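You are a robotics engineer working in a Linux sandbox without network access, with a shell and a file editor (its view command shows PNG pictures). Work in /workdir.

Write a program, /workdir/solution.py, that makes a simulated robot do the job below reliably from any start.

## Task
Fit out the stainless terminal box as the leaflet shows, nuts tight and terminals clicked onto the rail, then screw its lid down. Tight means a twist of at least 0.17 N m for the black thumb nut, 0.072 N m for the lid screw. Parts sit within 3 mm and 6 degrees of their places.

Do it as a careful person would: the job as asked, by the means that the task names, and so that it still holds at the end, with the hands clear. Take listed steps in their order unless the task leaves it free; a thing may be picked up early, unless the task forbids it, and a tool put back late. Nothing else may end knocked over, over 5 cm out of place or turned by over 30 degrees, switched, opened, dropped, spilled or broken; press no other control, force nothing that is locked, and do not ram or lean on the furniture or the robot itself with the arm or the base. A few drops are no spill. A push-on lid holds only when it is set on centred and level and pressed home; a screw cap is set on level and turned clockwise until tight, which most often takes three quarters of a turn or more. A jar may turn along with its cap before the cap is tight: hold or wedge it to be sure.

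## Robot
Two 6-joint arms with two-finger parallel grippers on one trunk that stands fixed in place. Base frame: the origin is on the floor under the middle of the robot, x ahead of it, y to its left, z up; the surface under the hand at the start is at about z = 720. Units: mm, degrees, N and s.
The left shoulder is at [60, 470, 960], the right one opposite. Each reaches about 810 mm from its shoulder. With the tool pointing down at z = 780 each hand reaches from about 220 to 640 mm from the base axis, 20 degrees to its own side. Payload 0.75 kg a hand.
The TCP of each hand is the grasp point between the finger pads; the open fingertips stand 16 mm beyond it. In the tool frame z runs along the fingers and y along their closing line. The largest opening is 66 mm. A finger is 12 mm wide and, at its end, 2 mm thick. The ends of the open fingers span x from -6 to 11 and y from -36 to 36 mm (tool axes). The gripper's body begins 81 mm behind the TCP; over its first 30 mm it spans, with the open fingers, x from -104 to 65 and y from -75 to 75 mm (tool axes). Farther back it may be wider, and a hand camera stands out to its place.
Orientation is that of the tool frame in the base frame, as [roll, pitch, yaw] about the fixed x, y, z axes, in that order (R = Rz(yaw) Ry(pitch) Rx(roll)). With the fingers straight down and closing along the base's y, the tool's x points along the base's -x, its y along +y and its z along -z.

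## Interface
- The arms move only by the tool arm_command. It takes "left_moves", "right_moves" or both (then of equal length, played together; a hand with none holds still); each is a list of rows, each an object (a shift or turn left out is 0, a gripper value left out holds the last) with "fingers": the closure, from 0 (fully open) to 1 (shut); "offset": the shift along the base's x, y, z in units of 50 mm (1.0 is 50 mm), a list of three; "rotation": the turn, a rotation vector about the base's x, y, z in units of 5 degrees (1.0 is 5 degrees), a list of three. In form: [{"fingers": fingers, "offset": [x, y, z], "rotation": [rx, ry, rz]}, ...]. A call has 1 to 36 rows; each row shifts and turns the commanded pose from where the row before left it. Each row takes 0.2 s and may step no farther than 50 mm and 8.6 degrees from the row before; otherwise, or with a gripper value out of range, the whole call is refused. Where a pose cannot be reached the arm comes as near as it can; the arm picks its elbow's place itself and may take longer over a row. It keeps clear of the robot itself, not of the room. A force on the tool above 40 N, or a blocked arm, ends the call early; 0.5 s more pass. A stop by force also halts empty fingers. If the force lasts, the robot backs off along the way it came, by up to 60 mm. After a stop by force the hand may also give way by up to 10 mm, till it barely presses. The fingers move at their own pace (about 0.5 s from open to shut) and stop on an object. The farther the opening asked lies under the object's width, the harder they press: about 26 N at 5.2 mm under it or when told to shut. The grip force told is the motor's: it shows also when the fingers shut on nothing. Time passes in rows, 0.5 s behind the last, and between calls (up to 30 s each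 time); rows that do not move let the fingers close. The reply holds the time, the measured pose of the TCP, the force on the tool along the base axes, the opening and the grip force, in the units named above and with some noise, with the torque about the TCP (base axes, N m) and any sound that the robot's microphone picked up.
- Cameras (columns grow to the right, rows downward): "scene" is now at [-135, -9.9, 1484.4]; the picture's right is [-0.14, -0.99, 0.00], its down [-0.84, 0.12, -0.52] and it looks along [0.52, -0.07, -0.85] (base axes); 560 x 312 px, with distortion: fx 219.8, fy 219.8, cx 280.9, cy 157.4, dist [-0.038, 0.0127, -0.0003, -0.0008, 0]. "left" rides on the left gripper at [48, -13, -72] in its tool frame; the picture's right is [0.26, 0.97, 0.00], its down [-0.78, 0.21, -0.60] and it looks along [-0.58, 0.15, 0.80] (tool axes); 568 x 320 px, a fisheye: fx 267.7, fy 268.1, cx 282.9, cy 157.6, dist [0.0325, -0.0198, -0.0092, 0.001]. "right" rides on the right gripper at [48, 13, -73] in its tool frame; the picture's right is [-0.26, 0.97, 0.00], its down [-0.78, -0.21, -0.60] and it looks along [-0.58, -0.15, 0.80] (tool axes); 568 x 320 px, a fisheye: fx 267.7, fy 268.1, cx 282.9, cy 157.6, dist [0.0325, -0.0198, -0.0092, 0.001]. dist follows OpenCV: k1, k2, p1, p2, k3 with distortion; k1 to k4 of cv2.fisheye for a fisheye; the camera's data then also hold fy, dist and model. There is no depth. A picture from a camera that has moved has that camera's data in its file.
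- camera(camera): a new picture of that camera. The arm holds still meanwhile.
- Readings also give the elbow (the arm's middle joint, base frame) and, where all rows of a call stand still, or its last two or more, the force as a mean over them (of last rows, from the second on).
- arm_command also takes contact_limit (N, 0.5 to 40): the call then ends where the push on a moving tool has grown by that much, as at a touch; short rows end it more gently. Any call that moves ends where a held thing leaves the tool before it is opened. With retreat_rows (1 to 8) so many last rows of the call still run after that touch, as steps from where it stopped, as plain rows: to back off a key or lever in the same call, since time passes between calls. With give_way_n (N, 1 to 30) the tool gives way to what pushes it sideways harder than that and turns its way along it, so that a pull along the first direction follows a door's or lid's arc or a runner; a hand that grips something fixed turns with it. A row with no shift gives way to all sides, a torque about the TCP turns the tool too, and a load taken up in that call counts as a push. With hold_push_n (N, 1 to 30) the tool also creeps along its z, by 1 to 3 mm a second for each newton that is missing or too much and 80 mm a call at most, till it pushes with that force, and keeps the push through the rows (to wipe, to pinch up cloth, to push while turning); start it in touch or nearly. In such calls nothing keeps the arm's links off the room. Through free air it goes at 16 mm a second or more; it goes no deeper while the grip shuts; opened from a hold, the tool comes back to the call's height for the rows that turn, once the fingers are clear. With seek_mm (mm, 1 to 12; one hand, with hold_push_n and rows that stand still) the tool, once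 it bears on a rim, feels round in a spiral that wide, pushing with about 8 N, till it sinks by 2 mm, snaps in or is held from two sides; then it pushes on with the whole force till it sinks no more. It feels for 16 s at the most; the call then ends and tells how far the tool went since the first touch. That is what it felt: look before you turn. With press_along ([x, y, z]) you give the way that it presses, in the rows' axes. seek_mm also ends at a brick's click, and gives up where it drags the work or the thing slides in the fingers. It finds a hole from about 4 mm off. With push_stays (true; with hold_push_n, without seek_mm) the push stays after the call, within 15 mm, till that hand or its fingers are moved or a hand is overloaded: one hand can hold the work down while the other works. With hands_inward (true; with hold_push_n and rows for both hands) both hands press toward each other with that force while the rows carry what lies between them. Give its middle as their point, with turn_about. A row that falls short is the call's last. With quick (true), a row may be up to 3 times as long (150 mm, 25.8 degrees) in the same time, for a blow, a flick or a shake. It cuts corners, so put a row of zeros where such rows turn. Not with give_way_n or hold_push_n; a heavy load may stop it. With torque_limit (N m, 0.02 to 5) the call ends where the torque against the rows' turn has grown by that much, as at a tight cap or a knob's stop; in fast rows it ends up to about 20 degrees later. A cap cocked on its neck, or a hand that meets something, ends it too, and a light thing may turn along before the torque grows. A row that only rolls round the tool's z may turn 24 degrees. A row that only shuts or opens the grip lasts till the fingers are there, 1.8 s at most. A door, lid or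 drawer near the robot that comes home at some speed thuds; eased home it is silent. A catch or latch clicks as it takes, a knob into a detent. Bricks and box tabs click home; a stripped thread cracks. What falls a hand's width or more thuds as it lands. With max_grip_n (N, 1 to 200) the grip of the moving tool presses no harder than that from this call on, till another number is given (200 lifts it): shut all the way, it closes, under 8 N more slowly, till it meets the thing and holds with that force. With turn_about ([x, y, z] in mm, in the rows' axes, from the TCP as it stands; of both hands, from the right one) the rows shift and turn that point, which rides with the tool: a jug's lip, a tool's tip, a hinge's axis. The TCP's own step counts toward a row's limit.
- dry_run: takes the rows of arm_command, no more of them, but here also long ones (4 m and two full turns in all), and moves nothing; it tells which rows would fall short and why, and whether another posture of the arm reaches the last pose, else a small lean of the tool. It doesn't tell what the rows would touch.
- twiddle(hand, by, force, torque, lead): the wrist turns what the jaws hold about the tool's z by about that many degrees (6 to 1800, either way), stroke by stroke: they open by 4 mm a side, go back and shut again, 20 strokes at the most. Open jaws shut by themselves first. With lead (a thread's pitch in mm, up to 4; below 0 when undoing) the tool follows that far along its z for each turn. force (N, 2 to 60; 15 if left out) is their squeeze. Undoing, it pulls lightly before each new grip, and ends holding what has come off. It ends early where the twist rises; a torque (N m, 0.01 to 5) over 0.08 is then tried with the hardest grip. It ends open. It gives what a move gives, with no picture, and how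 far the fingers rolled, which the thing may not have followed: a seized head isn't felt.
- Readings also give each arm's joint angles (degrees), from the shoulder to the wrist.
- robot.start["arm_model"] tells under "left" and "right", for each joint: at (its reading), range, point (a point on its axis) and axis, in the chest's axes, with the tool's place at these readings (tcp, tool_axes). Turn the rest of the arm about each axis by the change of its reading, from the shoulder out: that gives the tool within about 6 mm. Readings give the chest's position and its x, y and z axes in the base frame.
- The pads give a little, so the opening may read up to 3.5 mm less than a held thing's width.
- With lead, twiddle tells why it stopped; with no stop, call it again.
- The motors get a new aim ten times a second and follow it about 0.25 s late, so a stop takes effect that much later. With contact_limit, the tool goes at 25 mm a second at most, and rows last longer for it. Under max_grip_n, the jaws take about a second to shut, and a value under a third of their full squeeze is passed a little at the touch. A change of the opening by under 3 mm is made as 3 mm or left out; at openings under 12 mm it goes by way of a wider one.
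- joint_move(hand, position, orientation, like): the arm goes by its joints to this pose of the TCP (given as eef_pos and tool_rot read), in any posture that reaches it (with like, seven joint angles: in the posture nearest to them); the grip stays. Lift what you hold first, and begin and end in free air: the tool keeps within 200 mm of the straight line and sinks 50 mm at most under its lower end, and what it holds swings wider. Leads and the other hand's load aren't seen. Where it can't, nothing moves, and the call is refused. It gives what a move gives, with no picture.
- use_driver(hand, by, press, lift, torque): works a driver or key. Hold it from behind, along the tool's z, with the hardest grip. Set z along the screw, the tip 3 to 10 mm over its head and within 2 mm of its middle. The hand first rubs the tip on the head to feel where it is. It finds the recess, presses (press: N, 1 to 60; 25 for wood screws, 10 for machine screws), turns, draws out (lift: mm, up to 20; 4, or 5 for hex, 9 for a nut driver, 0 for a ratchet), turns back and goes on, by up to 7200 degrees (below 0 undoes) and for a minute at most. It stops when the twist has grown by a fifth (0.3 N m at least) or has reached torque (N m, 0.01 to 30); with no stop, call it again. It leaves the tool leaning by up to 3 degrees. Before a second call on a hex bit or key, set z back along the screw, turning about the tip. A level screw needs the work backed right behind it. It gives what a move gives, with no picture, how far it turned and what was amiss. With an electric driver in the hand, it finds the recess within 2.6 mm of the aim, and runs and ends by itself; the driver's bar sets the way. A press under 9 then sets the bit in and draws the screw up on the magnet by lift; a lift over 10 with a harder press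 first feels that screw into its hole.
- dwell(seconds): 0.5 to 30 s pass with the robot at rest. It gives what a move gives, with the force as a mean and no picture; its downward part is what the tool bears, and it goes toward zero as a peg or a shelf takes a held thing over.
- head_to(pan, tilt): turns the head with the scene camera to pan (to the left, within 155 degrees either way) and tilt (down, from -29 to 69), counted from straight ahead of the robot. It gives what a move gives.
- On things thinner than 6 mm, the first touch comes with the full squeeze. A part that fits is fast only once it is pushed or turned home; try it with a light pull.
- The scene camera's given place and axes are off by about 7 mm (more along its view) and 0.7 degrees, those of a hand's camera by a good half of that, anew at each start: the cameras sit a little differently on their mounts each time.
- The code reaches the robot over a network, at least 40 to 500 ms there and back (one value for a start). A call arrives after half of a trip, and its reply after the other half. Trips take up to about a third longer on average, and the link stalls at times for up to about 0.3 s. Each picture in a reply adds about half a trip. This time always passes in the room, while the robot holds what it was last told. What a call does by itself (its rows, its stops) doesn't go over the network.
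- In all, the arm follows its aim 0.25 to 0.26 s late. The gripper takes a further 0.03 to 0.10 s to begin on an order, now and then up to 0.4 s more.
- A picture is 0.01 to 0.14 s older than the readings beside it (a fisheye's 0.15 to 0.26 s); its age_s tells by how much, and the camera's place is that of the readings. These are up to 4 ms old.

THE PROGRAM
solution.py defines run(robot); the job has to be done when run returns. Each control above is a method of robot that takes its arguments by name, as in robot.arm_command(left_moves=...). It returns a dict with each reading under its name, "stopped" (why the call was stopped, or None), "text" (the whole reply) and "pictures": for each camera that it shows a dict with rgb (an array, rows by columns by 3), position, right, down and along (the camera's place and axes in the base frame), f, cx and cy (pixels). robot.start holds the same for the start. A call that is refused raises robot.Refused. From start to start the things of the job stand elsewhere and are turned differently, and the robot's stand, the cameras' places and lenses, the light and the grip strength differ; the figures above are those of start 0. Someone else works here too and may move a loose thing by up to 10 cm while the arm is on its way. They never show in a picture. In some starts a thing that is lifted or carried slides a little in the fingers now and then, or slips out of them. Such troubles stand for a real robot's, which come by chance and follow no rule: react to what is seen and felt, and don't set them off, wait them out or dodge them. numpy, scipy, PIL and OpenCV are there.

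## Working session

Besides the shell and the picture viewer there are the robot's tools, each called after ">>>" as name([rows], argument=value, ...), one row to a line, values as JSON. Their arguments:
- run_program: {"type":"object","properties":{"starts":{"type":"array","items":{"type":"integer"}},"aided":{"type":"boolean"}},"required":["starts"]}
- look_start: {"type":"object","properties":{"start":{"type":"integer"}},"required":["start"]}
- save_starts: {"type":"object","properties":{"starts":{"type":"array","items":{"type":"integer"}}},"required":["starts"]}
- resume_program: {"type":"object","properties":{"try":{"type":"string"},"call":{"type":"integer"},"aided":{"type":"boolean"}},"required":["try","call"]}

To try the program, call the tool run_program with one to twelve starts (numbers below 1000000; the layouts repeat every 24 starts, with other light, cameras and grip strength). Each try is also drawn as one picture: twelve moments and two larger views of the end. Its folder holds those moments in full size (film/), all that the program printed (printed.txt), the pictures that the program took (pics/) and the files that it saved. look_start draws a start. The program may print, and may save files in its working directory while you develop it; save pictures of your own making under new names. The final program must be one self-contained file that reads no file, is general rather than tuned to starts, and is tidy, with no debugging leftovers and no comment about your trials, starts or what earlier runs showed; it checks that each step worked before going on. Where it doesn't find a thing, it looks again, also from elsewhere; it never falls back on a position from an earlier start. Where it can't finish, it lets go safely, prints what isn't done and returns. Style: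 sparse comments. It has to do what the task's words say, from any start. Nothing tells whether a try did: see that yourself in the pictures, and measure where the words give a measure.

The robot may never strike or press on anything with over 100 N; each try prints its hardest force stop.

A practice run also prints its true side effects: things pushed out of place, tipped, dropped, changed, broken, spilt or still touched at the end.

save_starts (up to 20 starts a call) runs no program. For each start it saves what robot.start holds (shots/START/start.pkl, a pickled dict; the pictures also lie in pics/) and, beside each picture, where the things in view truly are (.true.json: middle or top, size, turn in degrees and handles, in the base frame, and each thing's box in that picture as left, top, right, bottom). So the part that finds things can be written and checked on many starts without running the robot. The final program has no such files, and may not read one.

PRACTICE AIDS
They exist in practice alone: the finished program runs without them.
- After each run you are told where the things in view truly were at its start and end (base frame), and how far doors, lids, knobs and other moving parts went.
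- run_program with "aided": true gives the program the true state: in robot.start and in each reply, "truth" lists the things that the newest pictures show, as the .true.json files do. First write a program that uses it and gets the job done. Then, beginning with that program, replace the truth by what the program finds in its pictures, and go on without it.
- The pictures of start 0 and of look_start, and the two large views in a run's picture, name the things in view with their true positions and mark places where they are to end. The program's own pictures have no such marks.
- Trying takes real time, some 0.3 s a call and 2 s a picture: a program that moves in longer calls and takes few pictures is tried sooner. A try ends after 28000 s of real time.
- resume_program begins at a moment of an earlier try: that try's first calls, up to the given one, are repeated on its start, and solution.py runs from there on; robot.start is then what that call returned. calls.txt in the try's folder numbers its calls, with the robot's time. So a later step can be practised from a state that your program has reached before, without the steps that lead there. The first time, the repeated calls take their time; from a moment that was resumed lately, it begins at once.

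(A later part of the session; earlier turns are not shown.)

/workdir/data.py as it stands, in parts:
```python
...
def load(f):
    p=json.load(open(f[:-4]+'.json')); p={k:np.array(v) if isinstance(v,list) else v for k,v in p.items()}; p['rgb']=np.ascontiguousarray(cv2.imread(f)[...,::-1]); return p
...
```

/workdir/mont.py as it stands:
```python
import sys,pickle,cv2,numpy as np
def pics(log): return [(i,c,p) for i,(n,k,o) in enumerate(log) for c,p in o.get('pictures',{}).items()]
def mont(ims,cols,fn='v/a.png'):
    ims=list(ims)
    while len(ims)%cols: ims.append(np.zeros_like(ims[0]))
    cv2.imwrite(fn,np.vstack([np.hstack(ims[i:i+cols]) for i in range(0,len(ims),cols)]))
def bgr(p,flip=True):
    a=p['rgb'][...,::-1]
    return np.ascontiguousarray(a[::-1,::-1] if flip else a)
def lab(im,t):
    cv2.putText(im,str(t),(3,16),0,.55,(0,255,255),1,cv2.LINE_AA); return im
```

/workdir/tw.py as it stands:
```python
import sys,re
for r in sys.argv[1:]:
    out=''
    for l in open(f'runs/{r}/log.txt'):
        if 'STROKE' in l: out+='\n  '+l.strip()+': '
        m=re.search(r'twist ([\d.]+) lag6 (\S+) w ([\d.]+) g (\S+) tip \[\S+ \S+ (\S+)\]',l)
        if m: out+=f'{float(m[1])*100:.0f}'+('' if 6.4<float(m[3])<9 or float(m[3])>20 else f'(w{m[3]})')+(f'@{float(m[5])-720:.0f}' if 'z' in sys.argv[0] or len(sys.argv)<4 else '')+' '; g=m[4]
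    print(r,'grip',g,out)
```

```bash
cd /workdir && ls runs | tail -12; for s in 4 9 16 5 17; do echo "== $s"; awk '/STEP start_screw/{p=1} /DONE start_screw|GAVE/{p=0} p' runs/017_start$s/log.txt | grep -v -e "   line" -e TRUE -e "  go " | cut -c1-170 | head -34; done
```

```text
016_start8
017_start11
017_start16
017_start17
017_start18
017_start2
017_start3
017_start4
017_start5
017_start6
017_start8
017_start9
== 4
61 163 STEP start_screw (-108, 63)
61 163  PICK lid screw [464 -147 723] right cost 15.2 lean -18 w 8 final False square True
65 189   look r 1.4s fing 0.97/0/167 lid s 0.72/1/55 screw 0.95/1/23 box 0.89/22/171 lid 0.66/3/205 rail 0.67/23/124 blue  0.96/1/100 cable 0.93/2/75 white 0.91/10/84 lid
66 193    jaws 19.0 -> 18.9 0.0N
67 194    settle True [0.5 -1.2 -0.4 -0.1 -0.0 -0.1]
72 200    settle False [-0.3 -1.5 0.9 -1.4 -0.6 0.3]
73 202    jaws 0.0 -> 7.8 32.7N
74 203  SET [324 93 724] lean -19
76 211   look r 0.5s lid s 0.63/1/37 rail 0.69/7/98 box 0.92/11/155 lid 0.74/13/110 mount 0.86/11/222 inhand [-0.9 0.4 1.3 0.2 -2.4 0.1]
77 213    settle True [-1.1 -0.4 -0.8 -0.2 -0.1 -0.0]
80 217    jaws 19.0 -> 18.9 0.1N
81 219  PICK lid screw [330 98 723] left cost 8.4 lean -34 w 8 final True square True
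84 233   look l 0.6s fing 0.98/1/169 lid s 0.52/1/54 rail 0.50/1/81 box 0.85/5/253 lid 0.55/4/165 mount 0.93/5/261 thumb 0.78/4/99 
85 236    jaws 19.0 -> 18.6 0.0N
86 238    settle True [-0.4 -1.2 0.6 -0.2 -0.2 -0.3]
87 239    settle True [0.4 -0.4 0.7 -0.0 -0.1 -0.0]
88 241    jaws 0.0 -> 7.8 33.0N
91 250   look l 0.5s lid s 0.51/5/34 lid 0.85/3/244 rail 0.70/8/238 white 0.99/1/31 inhand [0.3 0.4 -0.3 0.6 5.1 0.2]
92 252    settle True [0.1 -0.1 0.7 -0.1 -0.4 -0.0]
93 252   look l 0.5s lid s 0.57/1/43 lid 0.85/4/219 rail 0.66/4/221 inhand [0.1 0.4 -0.0 0.7 4.0 0.2]
93 252    settle True [-0.0 0.3 1.2 1.1 -0.2 0.0]
97 259   lower to 8.0: False h 11.9 [0.5 -1.6 11.9 0.1 -0.0 -0.1]
98 263   wiggle (2.5, 2.0, 2, array([0., 0., 0., 0., 0., 0.])): h 12.0 [-0.7 -0.8 12.0 0.2 -0.0 -0.4]
101 267   lower to 8.0: False h 11.6 [0.3 -2.0 11.6 0.1 0.1 -0.1]
102 272   wiggle (4.5, 2.0, 3, array([0., 0., 0., 0., 0., 0.])): h 11.9 [-0.4 -0.9 11.9 0.0 0.1 -0.4]
105 276   lower to 8.0: False h 11.4 [0.6 -1.4 11.4 -0.3 0.1 -0.1]
106 277    settle True [-1.2 -0.6 -1.9 0.1 0.4 -0.3]
107 277   look l 0.4s lid s 0.38/2/45 lid 0.87/2/217 rail 0.71/3/202 inhand [0.5 0.5 -0.7 0.6 1.5 0.2]
111 283    settle False [-1.7 -1.0 0.3 1.8 0.9 -1.2]
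115 288   lower to 8.0: False h 12.0 [1.1 -2.0 12.0 -0.2 -0.1 0.2]
116 292   wiggle (2.5, 2.0, 2, array([0., 0., 0., 0., 0., 0.])): h 12.3 [0.0 -0.7 12.3 -0.1 0.0 -0.1]
119 296   lower to 8.0: False h 11.1 [0.6 -2.6 11.1 -0.2 -0.2 0.1]
120 302   wiggle (4.5, 2.0, 3, array([0., 0., 0., 0., 0., 0.])): h 11.3 [-1.2 0.2 11.3 0.0 -0.2 -0.2]
123 306   lower to 8.0: False h 10.8 [1.5 -1.0 10.8 -0.5 -0.6 0.3]
== 9
74 199 STEP start_screw (-108, 63)
74 199  PICK lid screw [596 -278 723] right cost 13.7 lean -19 w 8 final False square True
77 213   look r 0.8s fing 1.00/1/167 lid s 0.62/4/59 screw 0.83/2/53 box 0.71/16/192 lid 0.60/2/283 green 0.94/8/114 
78 215    jaws 19.0 -> 19.0 0.1N
80 217    settle True [-0.7 -0.2 -1.0 0.2 0.2 0.2]
81 218    settle True [-0.3 0.5 0.0 0.2 0.1 0.0]
82 219    jaws 0.0 -> 8.0 29.8N
83 220  SET [328 11 724] lean -19
86 229   look r 0.5s lid s 0.57/1/47 rail 0.87/7/113 box 0.92/14/121 lid 0.84/4/53 mount 0.98/6/76 drive 0.66/0/81 cable 0.79/9/257 inhand [0.1 -0.2 -0.2 -0.5 0.5 -0.5]
87 232    settle True [-0.2 -2.1 -1.9 -0.4 0.1 -0.2]
89 233    jaws 19.0 -> 18.2 0.0N
90 235  PICK lid screw [336 10 723] left cost 6.8 lean -44 w 8 final True square True
93 249   look l 0.6s lid s 0.74/3/51 rail 0.78/12/167 box 0.81/4/256 lid 0.49/2/106 mount 0.86/6/228 screw 0.96/1/36 cable 0.64/10/312 cable 0.79/2/31 
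94 251    jaws 19.0 -> 18.6 0.1N
95 252    settle True [0.6 0.1 0.4 0.3 -0.1 0.2]
96 254    settle True [0.1 -0.6 0.5 0.2 -0.0 0.1]
97 255    jaws 0.0 -> 8.0 29.2N
100 264   look l 0.5s lid s 0.91/3/31 lid 0.83/12/240 rail 0.72/6/253 thumb 0.83/2/77 inhand [-0.3 0.4 -0.4 0.4 -2.8 0.2]
102 267    settle True [0.7 0.2 -0.3 -0.0 0.1 -0.1]
103 267   look l 0.5s lid s 0.92/5/31 lid 0.84/5/232 rail 0.83/5/231 thumb 0.80/1/77 inhand [-0.2 0.4 -1.0 -0.8 -6.6 -0.2]
107 271    settle False [0.2 0.1 0.4 3.3 2.0 -1.2]
108 272   lower to 8.0: True h 8.2 [0.1 1.7 8.2 1.9 0.7 0.2]
113 278   lower to 0.0: False h 0.8 [0.8 -0.1 0.8 1.0 0.2 0.1]
114 279    jaws 15.0 -> 14.8 0.1N
== 16
67 194 STEP start_screw (-108, 63)
67 194  PICK lid screw [291 16 723] left cost 13.6 lean -24 w 8 final True square True
69 206   look l 2.2s lid s 0.42/9/58 box 0.68/13/252 lid 0.61/1/152 screw 1.00/1/20 grey  0.90/7/123 blue  0.95/5/132 
70 210    jaws 19.0 -> 18.7 0.1N
71 211    settle True [0.1 -0.4 -0.2 -0.3 0.1 0.2]
72 213    settle True [-0.5 0.4 0.1 -0.1 0.2 -0.1]
73 214    jaws 0.0 -> 7.8 32.9N
76 222   look l 0.4s box 0.83/2/131 lid s 0.56/4/36 lid 0.64/1/240 cable 0.81/4/199 inhand [-2.1 -0.1 -0.8 -0.2 -1.2 -0.1]
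77 224    settle True [-0.8 -0.9 0.8 0.1 0.2 -0.1]
78 224   look l 0.5s box 0.80/4/145 lid s 0.59/1/36 lid 0.68/4/238 cable 0.82/3/205 inhand [-1.5 -0.0 -0.6 -0.2 -2.2 -0.1]
80 227    settle True [-0.2 -0.5 -0.0 -0.1 -0.2 0.2]
84 232   lower to 8.0: False h 8.8 [0.3 -0.6 8.8 0.4 -0.3 0.3]
85 235   wiggle (2.5, 2.0, 2, array([0., 0., 0., 0., 0., 0.])): h 8.9 [0.5 -0.3 8.9 -0.4 0.2 0.2]
88 239   lower to 8.0: False h 9.0 [0.9 -0.5 9.0 0.2 0.1 0.0]
89 244   wiggle (4.5, 2.0, 3, array([0., 0., 0., 0., 0., 0.])): h 4.9 [-0.2 1.5 4.9 0.4 0.1 -0.1]
89 244   lower to 8.0: True h 4.9 [-0.2 1.5 4.9 0.4 0.1 -0.1]
90 245   lower to 0.0: True h -0.1 [-0.4 0.9 -0.1 -0.2 0.2 0.2]
91 246    jaws 15.0 -> 15.0 0.1N
== 5
128 271 STEP start_screw (-108, 63)
128 271  PICK lid screw [548 -93 723] right cost 13.0 lean 18 w 8 final False square True
131 290   look r 1.1s fing 0.98/5/170 lid s 0.42/2/51 lid 0.72/1/63 box 0.58/3/150 screw 0.73/1/87 grey  0.77/4/84 white 0.93/2/115 green 0.65/0/18 green 1.00/0/19 blue  
132 292    jaws 19.0 -> 19.5 0.1N
134 295    settle True [0.4 -0.5 1.2 -0.1 0.2 -0.1]
139 299    settle False [0.1 1.9 2.1 -1.5 -1.3 -0.3]
140 300    jaws 0.0 -> 7.9 30.0N
141 301  SET [384 31 724] lean 19
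144 315   look r 0.6s lid s 0.56/2/45 box 0.43/2/90 rail 0.84/1/129 mount 0.89/4/126 cable 0.61/6/129 green 0.84/3/138 blue  0.89/2/122 inhand [-2.7 0.1 0.6 0.2 0.1 -0.2]
145 317    settle True [0.9 0.4 -1.5 0.2 0.2 -0.3]
147 319    jaws 19.0 -> 18.8 0.1N
148 321  PICK lid screw [393 34 723] left cost 8.3 lean -33 w 8 final True square True
151 336   look l 1.1s fing 0.92/0/169 lid s 0.85/1/52 box 0.89/1/79 lid 0.72/5/269 rail 0.77/7/301 mount 0.96/5/78 green 0.94/2/158 cable 0.50/3/113 cable 0.77/5/140 thum
152 339    jaws 19.0 -> 18.8 0.0N
153 340    settle True [-0.9 -1.2 0.1 -0.1 -0.1 -0.5]
154 342    settle True [-0.4 0.5 0.6 -0.2 0.2 -0.3]
155 343    jaws 0.0 -> 7.9 30.2N
158 352   look l 0.4s lid s 0.76/13/48 lid 0.89/9/244 inhand [-1.7 -0.2 -0.5 1.2 -7.7 0.8]
160 355    settle True [-0.2 -0.5 -0.4 -0.1 -0.1 0.2]
161 355   look l 0.4s lid s 0.74/2/39 lid! 0.84/31/264 inhand [-1.7 -0.1 0.0 1.4 -4.5 0.8]
162 356    settle True [-0.3 0.7 -2.2 -1.6 -1.1 0.6]
166 361   lower to 8.0: False h 11.2 [1.6 -0.9 11.2 -0.7 -0.2 0.5]
167 364   wiggle (2.5, 2.0, 2, array([0., 0., 0., 0., 0., 0.])): h 11.3 [-0.4 -0.6 11.3 -0.4 -0.1 0.0]
170 368   lower to 8.0: False h 11.1 [1.2 -1.5 11.1 -0.3 -0.6 0.6]
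171 373   wiggle (4.5, 2.0, 3, array([0., 0., 0., 0., 0., 0.])): h 5.7 [-0.0 1.3 5.7 0.1 0.5 0.2]
171 373   lower to 8.0: True h 5.7 [-0.0 1.3 5.7 0.1 0.5 0.2]
173 375   lower to 0.0: True h -0.2 [1.0 0.8 -0.2 0.0 0.0 0.5]
174 376    jaws 15.0 -> 14.9 0.1N
== 17
129 265 STEP start_screw (-108, 63)
129 265  PICK lid screw [584 -442 723] right cost 10.7 lean -44 w 8 final True square True
132 288   look r 0.4s fing 0.99/3/167 lid s 0.67/5/40 screw 0.89/3/32 box 0.79/5/61 red t 0.89/6/120 blue  0.77/2/67 
133 290    jaws 19.0 -> 18.8 0.0N
134 292    settle True [-1.5 -1.0 -0.3 -0.1 -0.1 -0.5]
139 297    settle False [0.3 1.1 0.4 -0.0 0.3 0.2]
140 298    jaws 0.0 -> 7.9 32.9N
143 307   look r 0.4s lid s 0.65/3/26 lid 0.89/2/72 mount 0.75/24/172 thumb 0.90/6/99 lid s 0.38/3/47 inhand [-0.5 0.2 -0.5 -0.1 0.6 0.0]
146 311    settle True [-0.4 1.0 -0.3 -0.1 -0.6 -0.5]
147 311   look r 0.5s lid s 0.67/6/25 lid 0.97/2/70 mount 0.76/6/194 thumb 0.88/6/97 lid s 0.44/2/53 inhand [1.2 0.0 0.0 -0.1 2.5 -0.1]
149 314    settle True [-0.4 0.7 1.6 0.4 -1.1 -0.2]
153 319   lower to 8.0: False h 11.1 [0.7 1.9 11.1 0.3 -0.4 -0.0]
154 323   wiggle (2.5, 2.0, 2, array([0., 0., 0., 0., 0., 0.])): h 4.5 [-2.0 0.7 4.5 -0.2 0.7 -0.1]
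154 323   lower to 8.0: True h 4.5 [-2.0 0.7 4.5 -0.2 0.7 -0.1]
158 327   lower to 0.0: False h 0.8 [0.2 0.7 0.8 -0.3 0.9 0.1]
159 329    jaws 15.0 -> 14.9 0.0N
```

```bash
cd /workdir && ls runs/017_start9/pics | sed -n 1,6p; ls runs/017_start9/ov | tr '\n' ' '; cat ov.py; cat > z1.py <<'EOF'
import sys,cv2,glob,numpy as np
# raw + overlay crops round the finger tips
tiles=[]
for a in sys.argv[1:]:
    run,n=a.split(':'); f=f'runs/{run}/ov/{int(n):04d}.jpg'; im=cv2.imread(f); k=sorted(glob.glob(f'runs/{run}/ov/*.jpg')).index(f)
    raw=cv2.imread([p for p in sorted(glob.glob(f'runs/{run}/pics/*.png')) if 'scene' not in p and not p.split('/')[-1].startswith('000')][k])[::-1,::-1]
    c=cv2.resize(raw[90:210,224:344],None,fx=4,fy=4,interpolation=cv2.INTER_CUBIC); d=cv2.resize(im[180:420,448:688],None,fx=2,fy=2,interpolation=cv2.INTER_CUBIC)
    cv2.putText(c,a,(5,20),0,.6,(0,0,255),1); tiles.append(np.vstack([c,d]))
cv2.imwrite('v/a.png',np.hstack(tiles))
EOF
python z1.py 017_start9:103 017_start16:78 017_start5:161 017_start17:147
```

```text
000_left.json
000_left.png
000_right.json
000_right.png
000_scene.json
000_scene.png
0008.jpg 0010.jpg 0012.jpg 0015.jpg 0017.jpg 0019.jpg 0021.jpg 0023.jpg 0025.jpg 0028.jpg 0030.jpg 0033.jpg 0035.jpg 0038.jpg 0041.jpg 0043.jpg 0046.jpg 0048.jpg 0055.jpg 0055.pkl 0059.jpg 0059.pkl 0074.jpg 0074.pkl 0077.jpg 0086.jpg 0093.jpg 0100.jpg 0100.pkl 0103.jpg 0103.pkl 0117.jpg 0117.pkl 0203.jpg 0203.pkl 0243.jpg 0243.pkl import sys,cv2,glob
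from mont import *
run=sys.argv[1]; z=float(sys.argv[2]); ims=[]
for n in sys.argv[3:]:
    r,n=(n.split(':') if ':' in n else (run,n))
    im=cv2.imread(f'runs/{r}/ov/{int(n):04d}.jpg'); ims.append(lab(cv2.resize(im,None,fx=z,fy=z,interpolation=cv2.INTER_AREA),n))
mont(ims,min(len(ims),int(1750/(1136*z))))
```

View /workdir/v/a.png

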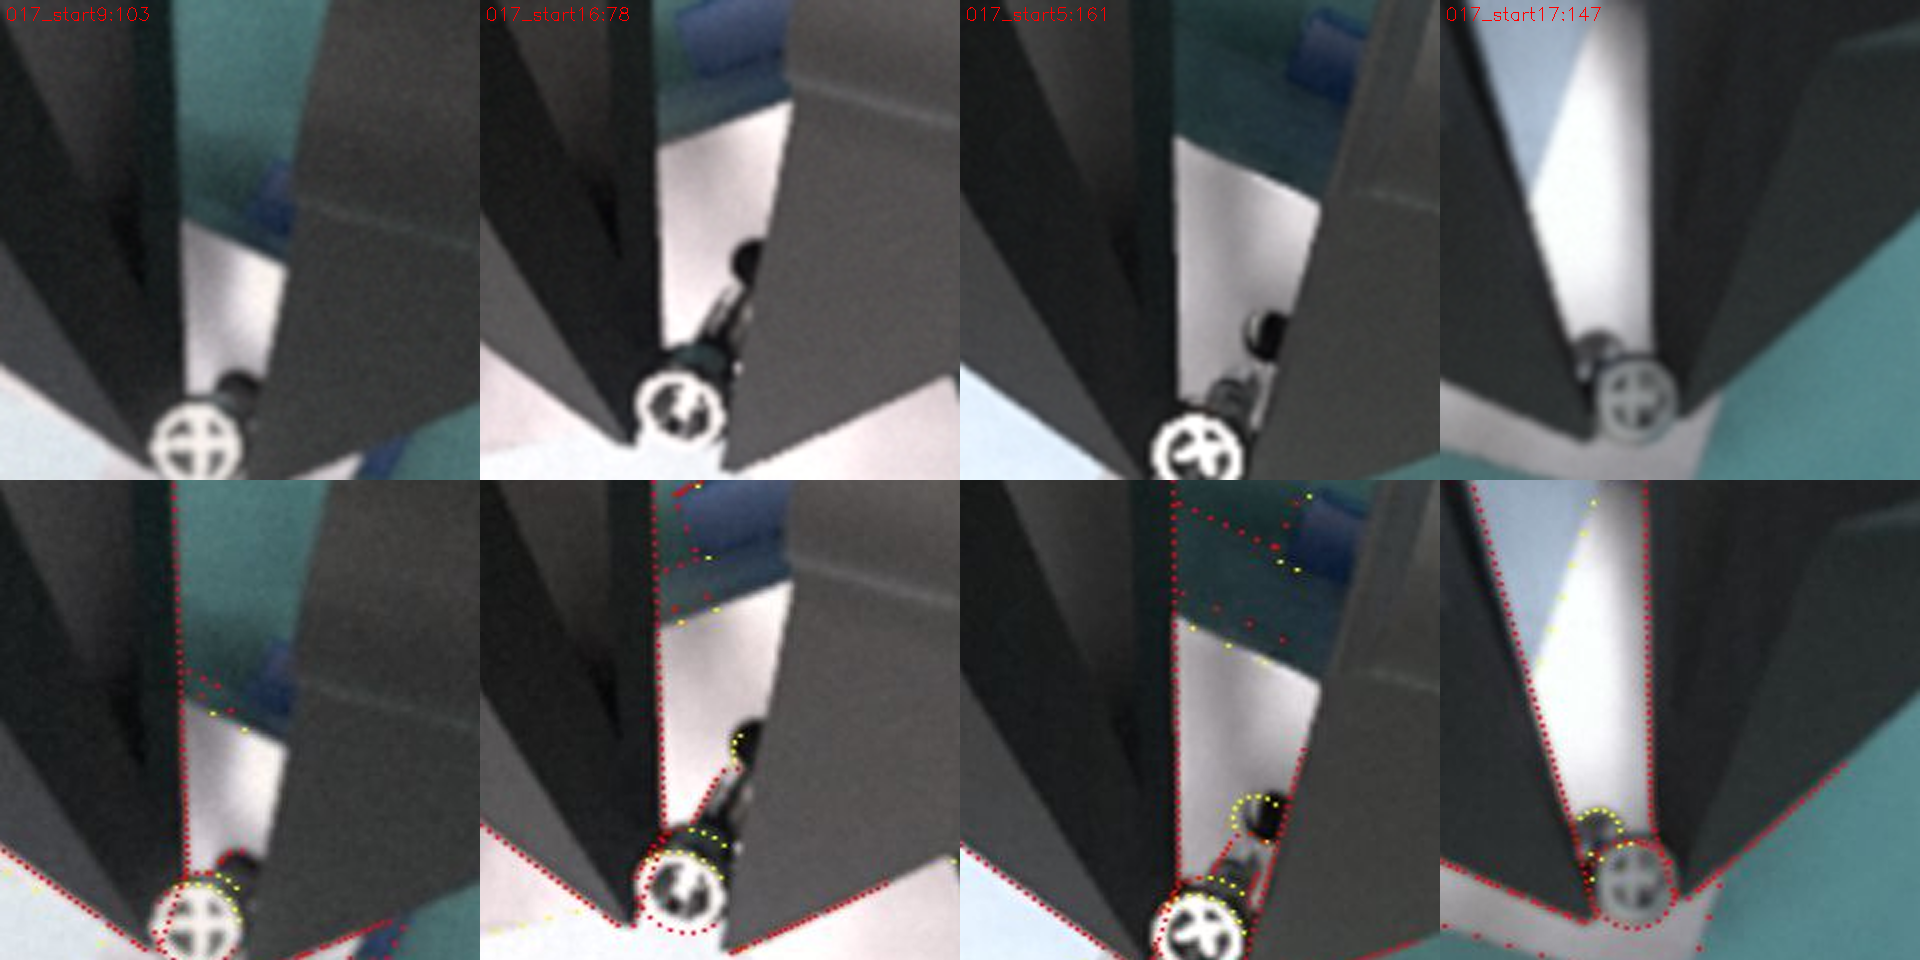

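```bash
cd /workdir && for s in 4 9 16 5 17; do echo "== $s"; grep TRUE runs/017_start$s/log.txt | grep -o "^[0-9]* \|[a-z ]*screw [^|]*" | tr '\n' ' ' | sed 's/\([0-9]* \)\{2,\}\([0-9]*\) *\([a-z]\)/\n\2 \3/g' | tail -12 | cut -c1-200; echo; done; python tw.py 017 2>/dev/null | cut -c1-700 | tail -12
```

```text
== 4
48  50  61  65  76  84  91  93  107  125  148  155  159  165  174  180  184  190  196  202  208  214  220  226  231  238  244  250  256  

== 9
55  59  74  77  86  93  100  103  117  203  243  

== 16
55  57  67  69  76  78  94  153  189  198  205  

== 5
42  44  63  67  75  77  96  99  109  113  128  131  144  151  158  161  177  221  260  272  

== 17

 lid screw [478 108 793] y-166 t
 lid screw [477 109 790] y161 t0 220  
```

```bash
cd /workdir && python - <<'EOF'
import cv2,glob
ims=[]
for run,n in (('017_start9',77),('017_start17',132),('017_start4',65),('017_start16',69)):
    f=f'runs/{run}/ov/{n:04d}.jpg'; k=sorted(glob.glob(f'runs/{run}/ov/*.jpg')).index(f)
    raw=cv2.imread([p for p in sorted(glob.glob(f'runs/{run}/pics/*.png')) if 'scene' not in p and not p.split('/')[-1].startswith('000')][k])[::-1,::-1]
    ims.append(cv2.resize(raw,None,fx=1.6,fy=1.6,interpolation=cv2.INTER_CUBIC))
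import numpy as np
cv2.imwrite('v/a.png',np.vstack([np.hstack(ims[:2]),np.hstack(ims[2:])]))
EOF
```

```text
(no output)
```

View /workdir/v/a.png

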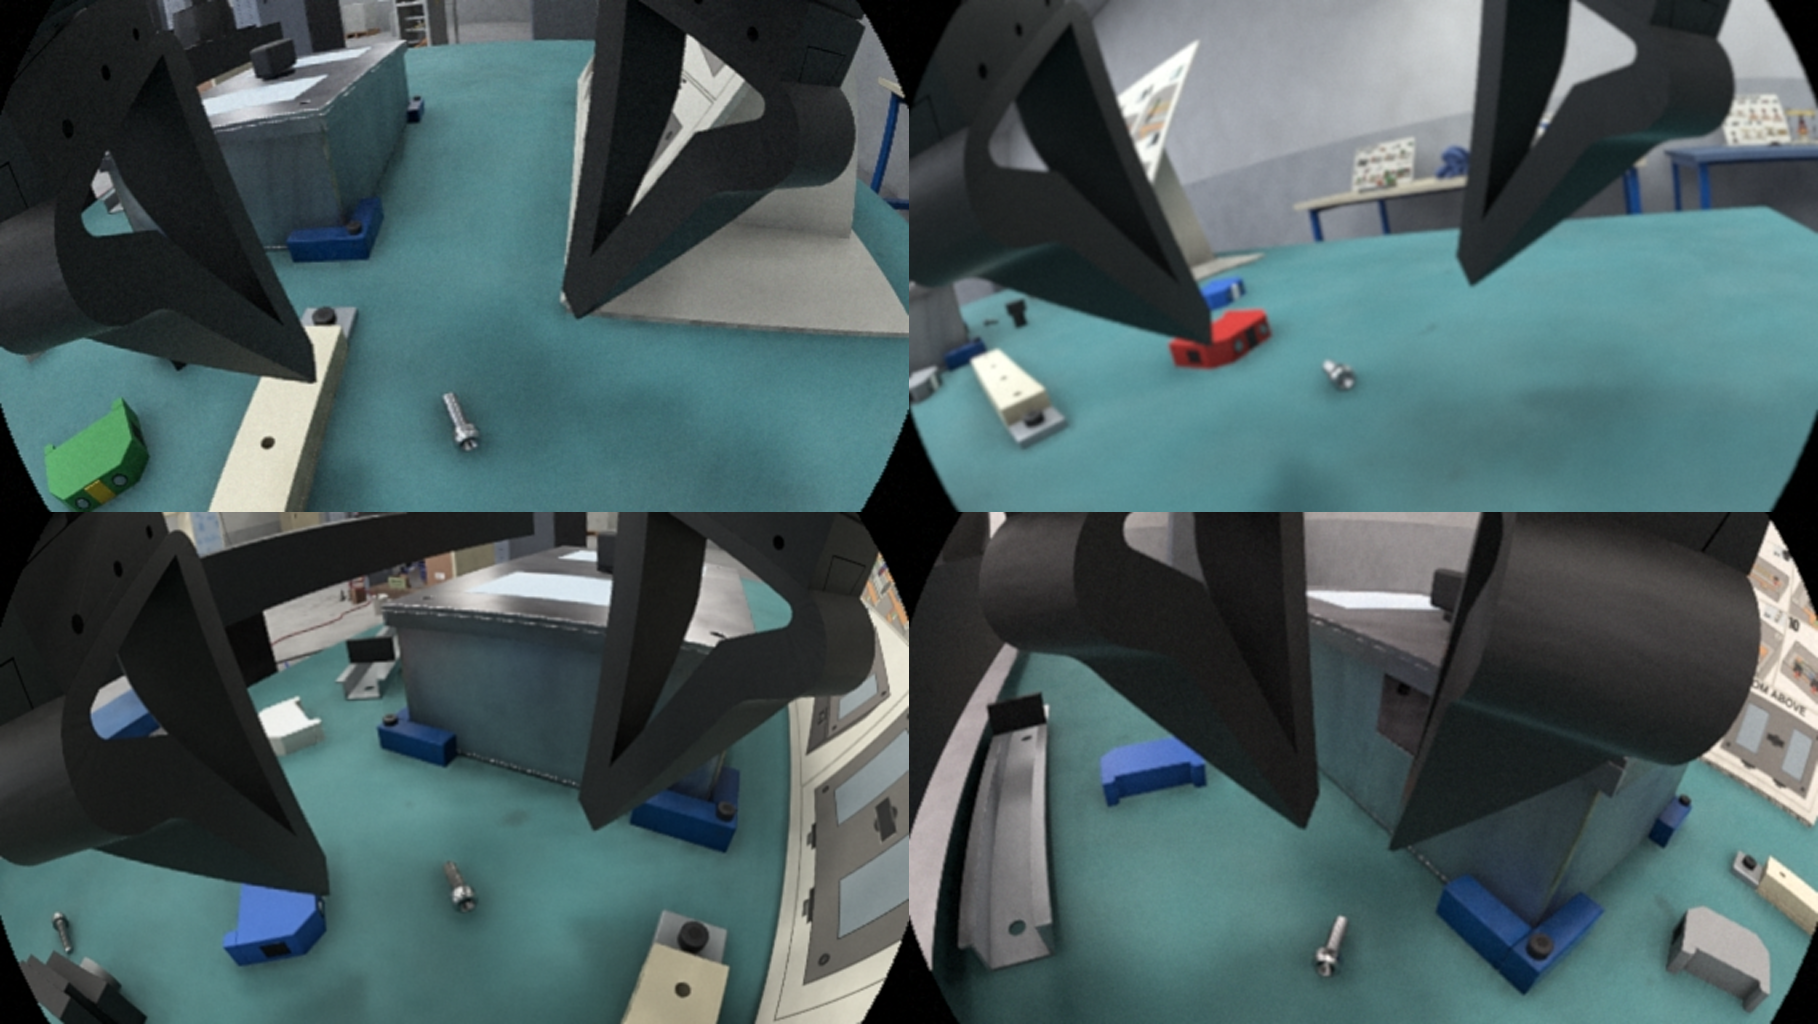

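```bash
cd /workdir && python z1.py 017_start4:76 017_start4:91 017_start4:93 017_start4:107; grep -h missing runs/017_start*/log.txt | cut -c1-200
```

```text
43 157 missing [] []
44 155 missing ['rail', 'lid screw', 'lid screw'] ['MISS rail[192.0, 139.0, 737.0]']
29 100 missing ['lid screw', 'lid screw'] ['rail[199.0, -31.0, 737.0] off 7']
44 149 missing ['thumb nut', 'lid screw', 'lid screw'] ['mounting plate[311.0, 327.0, 730.0] off 8', 'rail[312.0, 93.0, 737.0] off 6', 'cable entry[602.0, -293.0, 737.0] off 6', 'lid[552.0, 378.0, 738
39 125 missing ['lid screw'] ['mounting plate[290.0, 179.0, 730.0] off 8', 'rail[304.0, -32.0, 737.0] off 7', 'cable entry[287.0, -244.0, 737.0] off 5', 'lid[571.0, 264.0, 738.0] off 8', 'thumb nut[27
47 158 missing ['green terminal', 'lid screw', 'lid screw'] ['mounting plate[331.0, 423.0, 730.0] off 12', 'rail[276.0, 200.0, 737.0] off 8', 'cable entry[283.0, 23.0, 737.0] off 7', 'cable entry[247.
33 110 missing ['lid screw'] ['rail[284.0, 43.0, 737.0] off 7', 'cable entry[503.0, -260.0, 737.0] off 5', 'green terminal[504.0, -435.0, 726.0] off 6', 'grey terminal[254.0, -351.0, 726.0] off 5', 'g
31 104 missing ['lid screw'] []
35 121 missing ['lid screw'] []
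43 133 missing ['lid screw', 'lid screw'] ['rail[293.0, 32.0, 737.0] off 5', 'lid[532.0, 227.0, 738.0] off 6', 'thumb nut[291.0, -135.0, 734.0] off 5']
46 158 missing ['lid screw', 'lid screw', 'lid screw', 'lid screw'] ['mounting plate[331.0, 216.0, 730.0] off 5', 'rail[279.0, 3.0, 737.0] off 6', 'cable entry[469.0, -242.0, 737.0] off 7', 'cable ent
```

View /workdir/v/a.png

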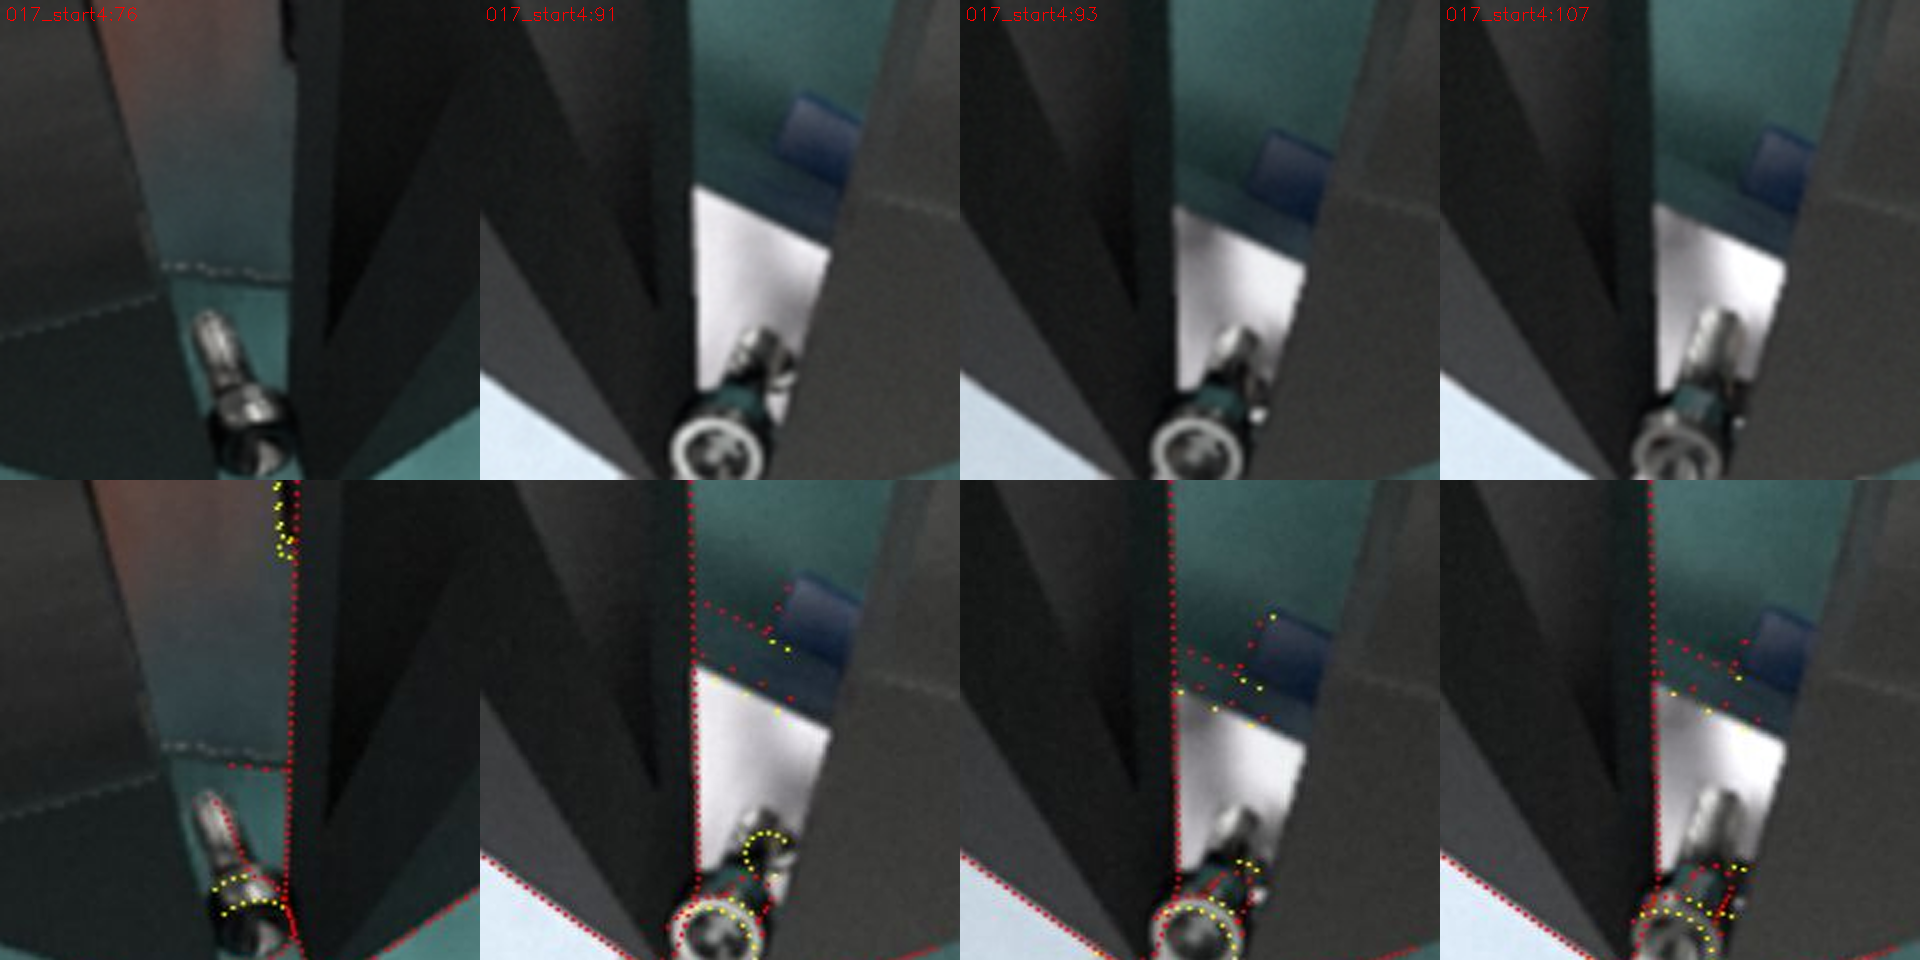

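```bash
cd /workdir && grep -n -i "snap" runs/017_start11/log.txt | cut -c1-120 | head; awk '/STEP fit_terminal 0/{p=1} /STEP fit_terminal 2/{p=0} p' runs/017_start11/log.txt | grep -v -e "   line" -e TRUE -e "  go " -e jaws | cut -c1-150 | awk '/lower|snap|press|TROUBLE|settle|PICK|DONE/' | sed -n 1,70p
```

```text
171:160 406   TEXT arm_command None heard: snap
248:219 541   TEXT arm_command None heard: snap
322:289 688   TEXT arm_command None heard: snap
393:346 811   TEXT arm_command None heard: snap
103 284  PICK green terminal [308 -369 726] right cost 21.2 lean -20 w 28 final False square True
109 305    settle True [0.9 0.4 0.1 0.2 -0.5 -0.5]
110 307    settle True [0.0 -0.1 0.7 -0.2 -0.1 0.1]
115 318    settle True [-0.7 -0.2 0.1 0.1 -0.1 -0.4]
118 323  PICK green terminal [249 19 726] left cost 11.2 lean 40 w 48 final False square True
123 340    settle True [0.2 -1.4 -1.2 -0.4 -0.0 0.1]
125 343    settle True [0.3 -0.7 -0.5 -0.7 0.2 -0.2]
131 358    settle True [0.7 -0.4 -1.9 0.1 -0.1 0.1]
134 363  PICK green terminal [300 137 737] left cost 0.2 lean 0 w 48 final True square True
139 376    settle True [-1.1 -0.9 -0.8 -0.4 0.4 -0.5]
141 379    settle True [0.8 -0.9 0.9 -0.3 0.1 -0.0]
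148 391    settle True [0.4 -0.1 -0.2 -0.8 -0.3 0.2]
150 394    settle True [0.1 0.4 0.7 0.2 -0.0 0.1]
155 400    settle False [-1.9 1.8 -2.0 0.4 0.2 -0.0]
156 401   lower to 1.5: True h -0.0 [-0.9 -2.8 -0.0 0.4 0.1 -0.0]
156 401   lower to 0.5: True h -0.0 [-0.9 -2.8 -0.0 0.4 0.1 -0.0]
158 404    settle True [-0.3 -0.1 -0.1 1.0 0.7 -0.1]
160 406   TEXT arm_command None heard: snap
161 408   press (10, 14, 18, 23): True
164 411 DONE fit_terminal 0 lags [-0.03 0.38 -0.10 -0.05 0.01 0.15] [-0.14 0.13 0.03 -0.12 0.13 -0.02]
164 411  PICK grey terminal [264 -40 726] right cost 18.0 lean 10 w 28 final False square True
169 432    settle True [0.0 0.3 -1.9 0.0 0.2 -0.0]
170 434    settle True [0.8 0.2 -0.5 0.0 0.0 -0.1]
175 444    settle True [-2.3 0.6 -1.1 -0.2 0.1 0.4]
179 451  PICK grey terminal [257 -0 726] left cost 11.5 lean 40 w 48 final False square True
184 468    settle True [0.4 -0.7 0.5 -0.3 -0.0 -0.7]
185 469    settle True [-1.2 -1.2 0.2 -0.1 0.1 -0.1]
191 485    settle True [-0.0 -1.3 0.1 0.1 -0.0 0.0]
194 490  PICK grey terminal [299 126 737] left cost 1.2 lean -10 w 48 final True square True
199 504    settle True [-0.4 0.8 -1.8 0.6 0.1 -0.2]
200 505    settle True [-0.2 0.6 -0.6 -0.0 0.0 0.3]
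205 519    settle True [-1.6 -0.5 0.4 -0.7 -0.3 -0.2]
207 522    settle True [0.7 0.4 0.7 0.1 0.2 0.1]
208 522    settle True [0.0 -0.3 1.7 -0.4 0.1 0.0]
212 529   lower to 1.5: False h 5.1 [1.4 -5.7 5.1 -0.9 0.0 0.0]
213 533   lower to 1.5: True h 0.9 [-0.9 -2.7 0.9 0.4 0.1 -0.1]
213 533   lower to 0.5: True h 0.9 [-0.9 -2.7 0.9 0.4 0.1 -0.1]
217 538    settle False [-0.6 -0.0 -0.6 0.5 0.4 -0.1]
219 541   TEXT arm_command None heard: snap
220 542   press (10, 14, 18, 23): True
223 546 DONE fit_terminal 1 lags [0.39 0.30 -0.17 -0.15 0.20 0.16] [-0.02 -0.35 0.41 0.05 -0.30 -0.01]
```

```bash
cd /workdir && cat tw.py; for s in 9 17 16 5; do echo "== $s"; grep -e STROKE runs/017_start$s/log.txt | cut -c1-80; grep twist runs/017_start$s/log.txt | awk '{printf "%s/%s ", $4,$8}' | cut -c1-900; echo; grep -e TEXT runs/017_start$s/log.txt | cut -c1-260 | tail -4; done
```

```text
import sys,re
for r in sys.argv[1:]:
    out=''
    for l in open(f'runs/{r}/log.txt'):
        if 'STROKE' in l: out+='\n  '+l.strip()+': '
        m=re.search(r'twist ([\d.]+) lag6 (\S+) w ([\d.]+) g (\S+) tip \[\S+ \S+ (\S+)\]',l)
        if m: out+=f'{float(m[1])*100:.0f}'+('' if 6.4<float(m[3])<9 or float(m[3])>20 else f'(w{m[3]})')+(f'@{float(m[5])-720:.0f}' if 'z' in sys.argv[0] or len(sys.argv)<4 else '')+' '; g=m[4]
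    print(r,'grip',g,out)
== 9
115 281  STROKE left cost 1.6 span 120 lean -20
201 585  STROKE left cost 1.6 span 120 lean -20
241 726  STROKE left cost 1.6 span 120 lean -20
0.070/8.0 0.022/8.0 0.053/8.0 0.065/8.0 0.036/8.0 0.016/8.0 0.049/8.0 0.026/8.0 0.075/8.0 0.016/8.0 0.045/8.0 0.100/7.6 0.130/7.6 0.107/8.0 0.071/7.6 0.053/7.6 0.055/7.6 0.115/7.2 0.128/8.0 0.043/7.2 0.127/8.0 0.057/7.2 0.077/7.2 0.089/7.2 0.144/7.6 0.073/7.6 0.114/7.6 0.024/6.5 0.013/6.8 0.108/8.0 0.124/8.0 0.078/7.6 0.083/7.6 0.092/7.6 0.100/7.6 0.086/8.0 0.085/7.6 0.081/7.6 0.075/7.6 0.091/7.6 0.045/7.6 0.058/8.0 0.114/7.6 0.047/7.6 0.103/7.6 

238 722   TEXT arm_command stopped in row 14 (left hand): the held thing left the tool; the commanded pose is now the measured one stopped in row 14 (left hand): the held thing left the tool; the commanded pose is now the measured one
247 739   TEXT arm_command stopped in row 17 (left hand): the held thing left the tool; the commanded pose is now the measured one stopped in row 17 (left hand): the held thing left the tool; the commanded pose is now the measured one
== 17
160 331  STROKE left cost 0.8 span 180 lean 0
210 623  STROKE left cost 0.8 span 180 lean 0
217 638  STROKE left cost 0.8 span 180 lean 0
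0.180/7.9 0.100/7.6 0.050/7.6 0.050/7.9 0.150/7.6 0.111/7.6 0.061/7.9 0.050/7.6 0.140/7.9 0.140/7.9 0.180/7.9 0.161/7.9 0.129/7.9 0.120/7.9 0.140/7.9 0.141/7.3 0.160/7.9 0.100/7.9 0.109/7.9 0.100/7.9 0.100/7.9 0.140/7.9 0.120/7.6 0.109/7.6 0.109/7.6 0.060/7.6 0.100/7.6 0.140/7.6 0.089/7.6 0.089/7.6 0.069/7.6 0.100/7.6 0.100/7.9 0.120/7.6 0.049/7.6 0.120/7.6 0.090/7.9 0.100/7.9 0.069/7.6 0.062/7.3 0.040/7.3 0.130/7.6 

214 634   TEXT arm_command stopped in row 24 (left hand): the held thing left the tool; the commanded pose is now the measured one stopped in row 24 (left hand): the held thing left the tool; the commanded pose is now the measured one
== 16
92 248  STROKE left cost 0.8 span 180 lean 0
151 540  STROKE left cost 0.8 span 180 lean 0
196 700  STROKE left cost 0.8 span 180 lean 0
0.060/7.8 0.080/7.8 0.060/7.8 0.090/7.8 0.080/7.8 0.070/7.8 0.070/7.8 0.130/7.8 0.069/7.8 0.130/7.8 0.100/7.8 0.050/7.8 0.110/7.8 0.080/7.8 0.140/7.8 0.160/7.8 0.099/7.8 0.091/7.8 0.129/7.8 0.110/7.8 0.069/7.8 0.138/7.8 0.129/7.8 0.149/7.8 0.160/7.8 0.210/7.8 0.160/7.8 0.160/7.8 0.189/7.8 0.132/7.5 0.170/7.8 0.149/7.8 0.092/0.0 0.040/0.0 0.190/7.8 

193 697   TEXT arm_command stopped in row 11 (left hand): the held thing left the tool; the commanded pose is now the measured one stopped in row 11 (left hand): the held thing left the tool; the commanded pose is now the measured one
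210 742   TEXT arm_command stopped in row 22 (left hand): the held thing left the tool; the commanded pose is now the measured one stopped in row 22 (left hand): the held thing left the tool; the commanded pose is now the measured one
== 5
175 378  STROKE left cost 1.2 span 144 lean -15
258 676  STROKE left cost 1.3 span 144 lean -15
0.033/7.9 0.021/7.9 0.043/7.9 0.057/7.6 0.034/7.6 0.068/7.9 0.048/7.9 0.029/7.6 0.053/7.9 0.060/7.6 0.156/7.6 0.181/7.6 0.118/7.6 0.102/0.0 0.144/7.6 0.152/7.6 0.143/7.6 0.121/7.6 0.112/7.6 0.061/7.3 0.067/7.6 0.128/7.6 0.059/7.3 0.118/7.6 0.068/7.6 0.067/7.3 0.058/7.3 0.108/0.0 0.068/7.3 0.096/7.3 0.071/7.3 0.068/7.3 0.092/7.6 
```

```bash
cd /workdir && grep -h CHECK runs/017_start*/log.txt | cut -d' ' -f3- | sort | cut -c1-90; for s in 4 9 16 5 17; do echo "== $s"; awk '/STEP fit_lid/{p=1} /DONE fit_lid/{p=0} p' runs/017_start$s/log.txt | grep -e lower -e wiggle | cut -c1-120; grep TRUE runs/017_start$s/log.txt | grep -o "less lid [^|]*" | uniq | tail -3 | tr '\n' ';'; echo; done; ls runs/017_start4; python - <<'EOF'
import json,glob
t=json.load(open(glob.glob('shots/4/pics/*scene*.true.json')[0]))
t=t['things'] if isinstance(t,dict) else t
for u in t[:16]: print({k:v for k,v in u.items() if k in('name','centre','size','yaw')})
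EOF
```

```text
  CHECK cable entry [-0.0 0.0 -0.1 -0.3 0.1 -0.1]
  CHECK cable entry [-0.1 0.7 0.2 -0.1 -0.3 -0.6]
  CHECK cable entry [-0.2 0.5 2.0 -1.4 -0.9 -0.2]
  CHECK cable entry [0.3 0.2 -0.3 -0.5 -0.3 -0.2]
  CHECK lid [-0.2 0.7 1.2 0.1 -0.1 -0.2]
  CHECK lid [-0.4 -0.2 0.4 -0.2 0.3 0.0]
  CHECK lid [-0.4 -0.9 0.3 -0.2 0.0 0.0]
  CHECK lid [0.4 0.2 0.6 0.2 -0.0 0.1]
  CHECK lid [0.9 0.7 0.4 0.2 0.0 -0.1]
  CHECK mounting plate [-0.1 -0.2 0.2 0.4 0.4 -0.3]
  CHECK mounting plate [-0.1 -1.0 -0.7 0.1 -0.1 0.1]
  CHECK mounting plate [-0.3 -1.0 -0.2 0.6 -0.2 0.1]
  CHECK mounting plate [-0.5 -0.3 0.9 1.0 -0.1 0.1]
  CHECK mounting plate [-1.1 -1.0 1.9 -0.4 -0.5 0.2]
  CHECK mounting plate [-1.3 -0.1 -0.4 -0.0 -0.4 0.1]
  CHECK rail [-0.6 -0.4 0.0 0.3 -0.1 0.1]
  CHECK rail [-0.6 0.9 0.1 0.7 -0.3 -0.0]
  CHECK rail [-0.7 -0.4 -0.2 0.1 0.1 0.2]
  CHECK rail [0.0 -0.1 0.2 0.1 -0.3 0.1]
  CHECK rail [0.6 0.1 0.6 0.3 -0.2 0.4]
  CHECK rail [0.6 0.5 -1.5 -0.2 0.8 -0.1]
== 4
52 150   lower to 4.0: True h 2.6 [-0.6 1.1 2.6 0.2 0.1 -0.1]
55 154   lower to 0.0: False h 1.4 [1.2 -0.6 1.4 -0.3 -0.4 -0.0]
less lid [465 49 804] y-90 t0;less lid [466 49 804] y-90 t0;less lid [464 49 804] y-90 t0;
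== 9
65 189   lower to 4.0: True h 3.5 [0.2 -0.0 3.5 -0.4 0.2 0.0]
68 192   lower to 0.0: True h 0.6 [0.9 -0.8 0.6 -0.6 -0.0 0.0]
less lid [465 -50 804] y-90 t0;less lid [464 -51 804] y-90 t0;less lid [465 -50 804] y-90 t0;
== 16
59 184   lower to 4.0: True h 1.8 [-0.5 1.0 1.8 0.6 0.5 0.0]
61 187   lower to 0.0: True h 0.6 [0.9 -0.6 0.6 0.2 0.1 -0.1]
less lid [416 100 804] y-90 t0;less lid [416 101 804] y-90 t0;less lid [417 101 804] y-90 t0;
== 5
118 260   lower to 4.0: True h 4.5 [-0.0 0.5 4.5 -1.3 -0.9 -0.1]
122 264   lower to 0.0: True h 0.5 [-0.2 -0.7 0.5 -1.7 -0.7 0.1]
less lid [514 53 811] y-90 t1;less lid [514 50 804] y-90 t0;less lid [515 50 804] y-90 t0;
== 17
121 255   lower to 4.0: True h 2.1 [0.8 -0.4 2.1 0.2 0.4 -0.2]
123 257   lower to 0.0: True h 0.7 [0.8 -0.8 0.7 0.4 0.6 -0.1]
less lid [415 0 804] y-90 t0;less lid [415 0 804] y-90 t0 ;less lid [416 0 804] y-90 t0;
calls.txt
film
film.png
log.txt
ov
pics
printed.txt
rec.pkl
solution.py
state_146.pkl
state_33.pkl
state_61.pkl
{'name': 'mounting plate', 'centre': [286.0, 254.0, 730.0], 'size': [188.0, 100.0, 21.0], 'yaw': -101.0}
{'name': 'terminal rail', 'centre': [284.0, 43.0, 737.0], 'size': [184.0, 35.0, 34.0], 'yaw': 116.0}
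{'name': 'cable entry', 'centre': [395.0, -266.0, 737.0], 'size': [38.0, 27.0, 34.0], 'yaw': -155.0}
{'name': 'cable entry', 'centre': [503.0, -260.0, 737.0], 'size': [38.0, 27.0, 34.0], 'yaw': 33.0}
{'name': 'stainless lid', 'centre': [552.0, 427.0, 738.0], 'size': [248.0, 158.0, 37.0], 'yaw': 168.0}
{'name': 'black thumb nut', 'centre': [241.0, -102.0, 734.0], 'size': [24.0, 24.0, 28.0], 'yaw': 12.0}
{'name': 'black thumb nut', 'centre': [412.0, 232.0, 734.0], 'size': [24.0, 24.0, 28.0], 'yaw': 113.0}
{'name': 'green terminal', 'centre': [504.0, -435.0, 726.0], 'size': [12.0, 48.0, 33.0], 'yaw': 141.0}
{'name': 'grey terminal', 'centre': [254.0, -351.0, 726.0], 'size': [12.0, 48.0, 33.0], 'yaw': 22.0}
{'name': 'grey terminal', 'centre': [242.0, -192.0, 726.0], 'size': [12.0, 48.0, 33.0], 'yaw': 146.0}
{'name': 'grey terminal', 'centre': [630.0, -246.0, 726.0], 'size': [12.0, 48.0, 33.0], 'yaw': 39.0}
{'name': 'blue terminal', 'centre': [414.0, -183.0, 726.0], 'size': [12.0, 48.0, 33.0], 'yaw': 47.0}
{'name': 'blue terminal', 'centre': [691.0, -348.0, 726.0], 'size': [12.0, 48.0, 33.0], 'yaw': -98.0}
{'name': 'fuse terminal', 'centre': [319.0, -157.0, 726.0], 'size': [12.0, 48.0, 33.0], 'yaw': 74.0}
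{'name': 'green terminal', 'centre': [411.0, -469.0, 726.0], 'size': [12.0, 48.0, 33.0], 'yaw': -11.0}
{'name': 'end stop', 'centre': [311.0, -95.0, 726.0], 'size': [12.0, 48.0, 33.0], 'yaw': -114.0}
```

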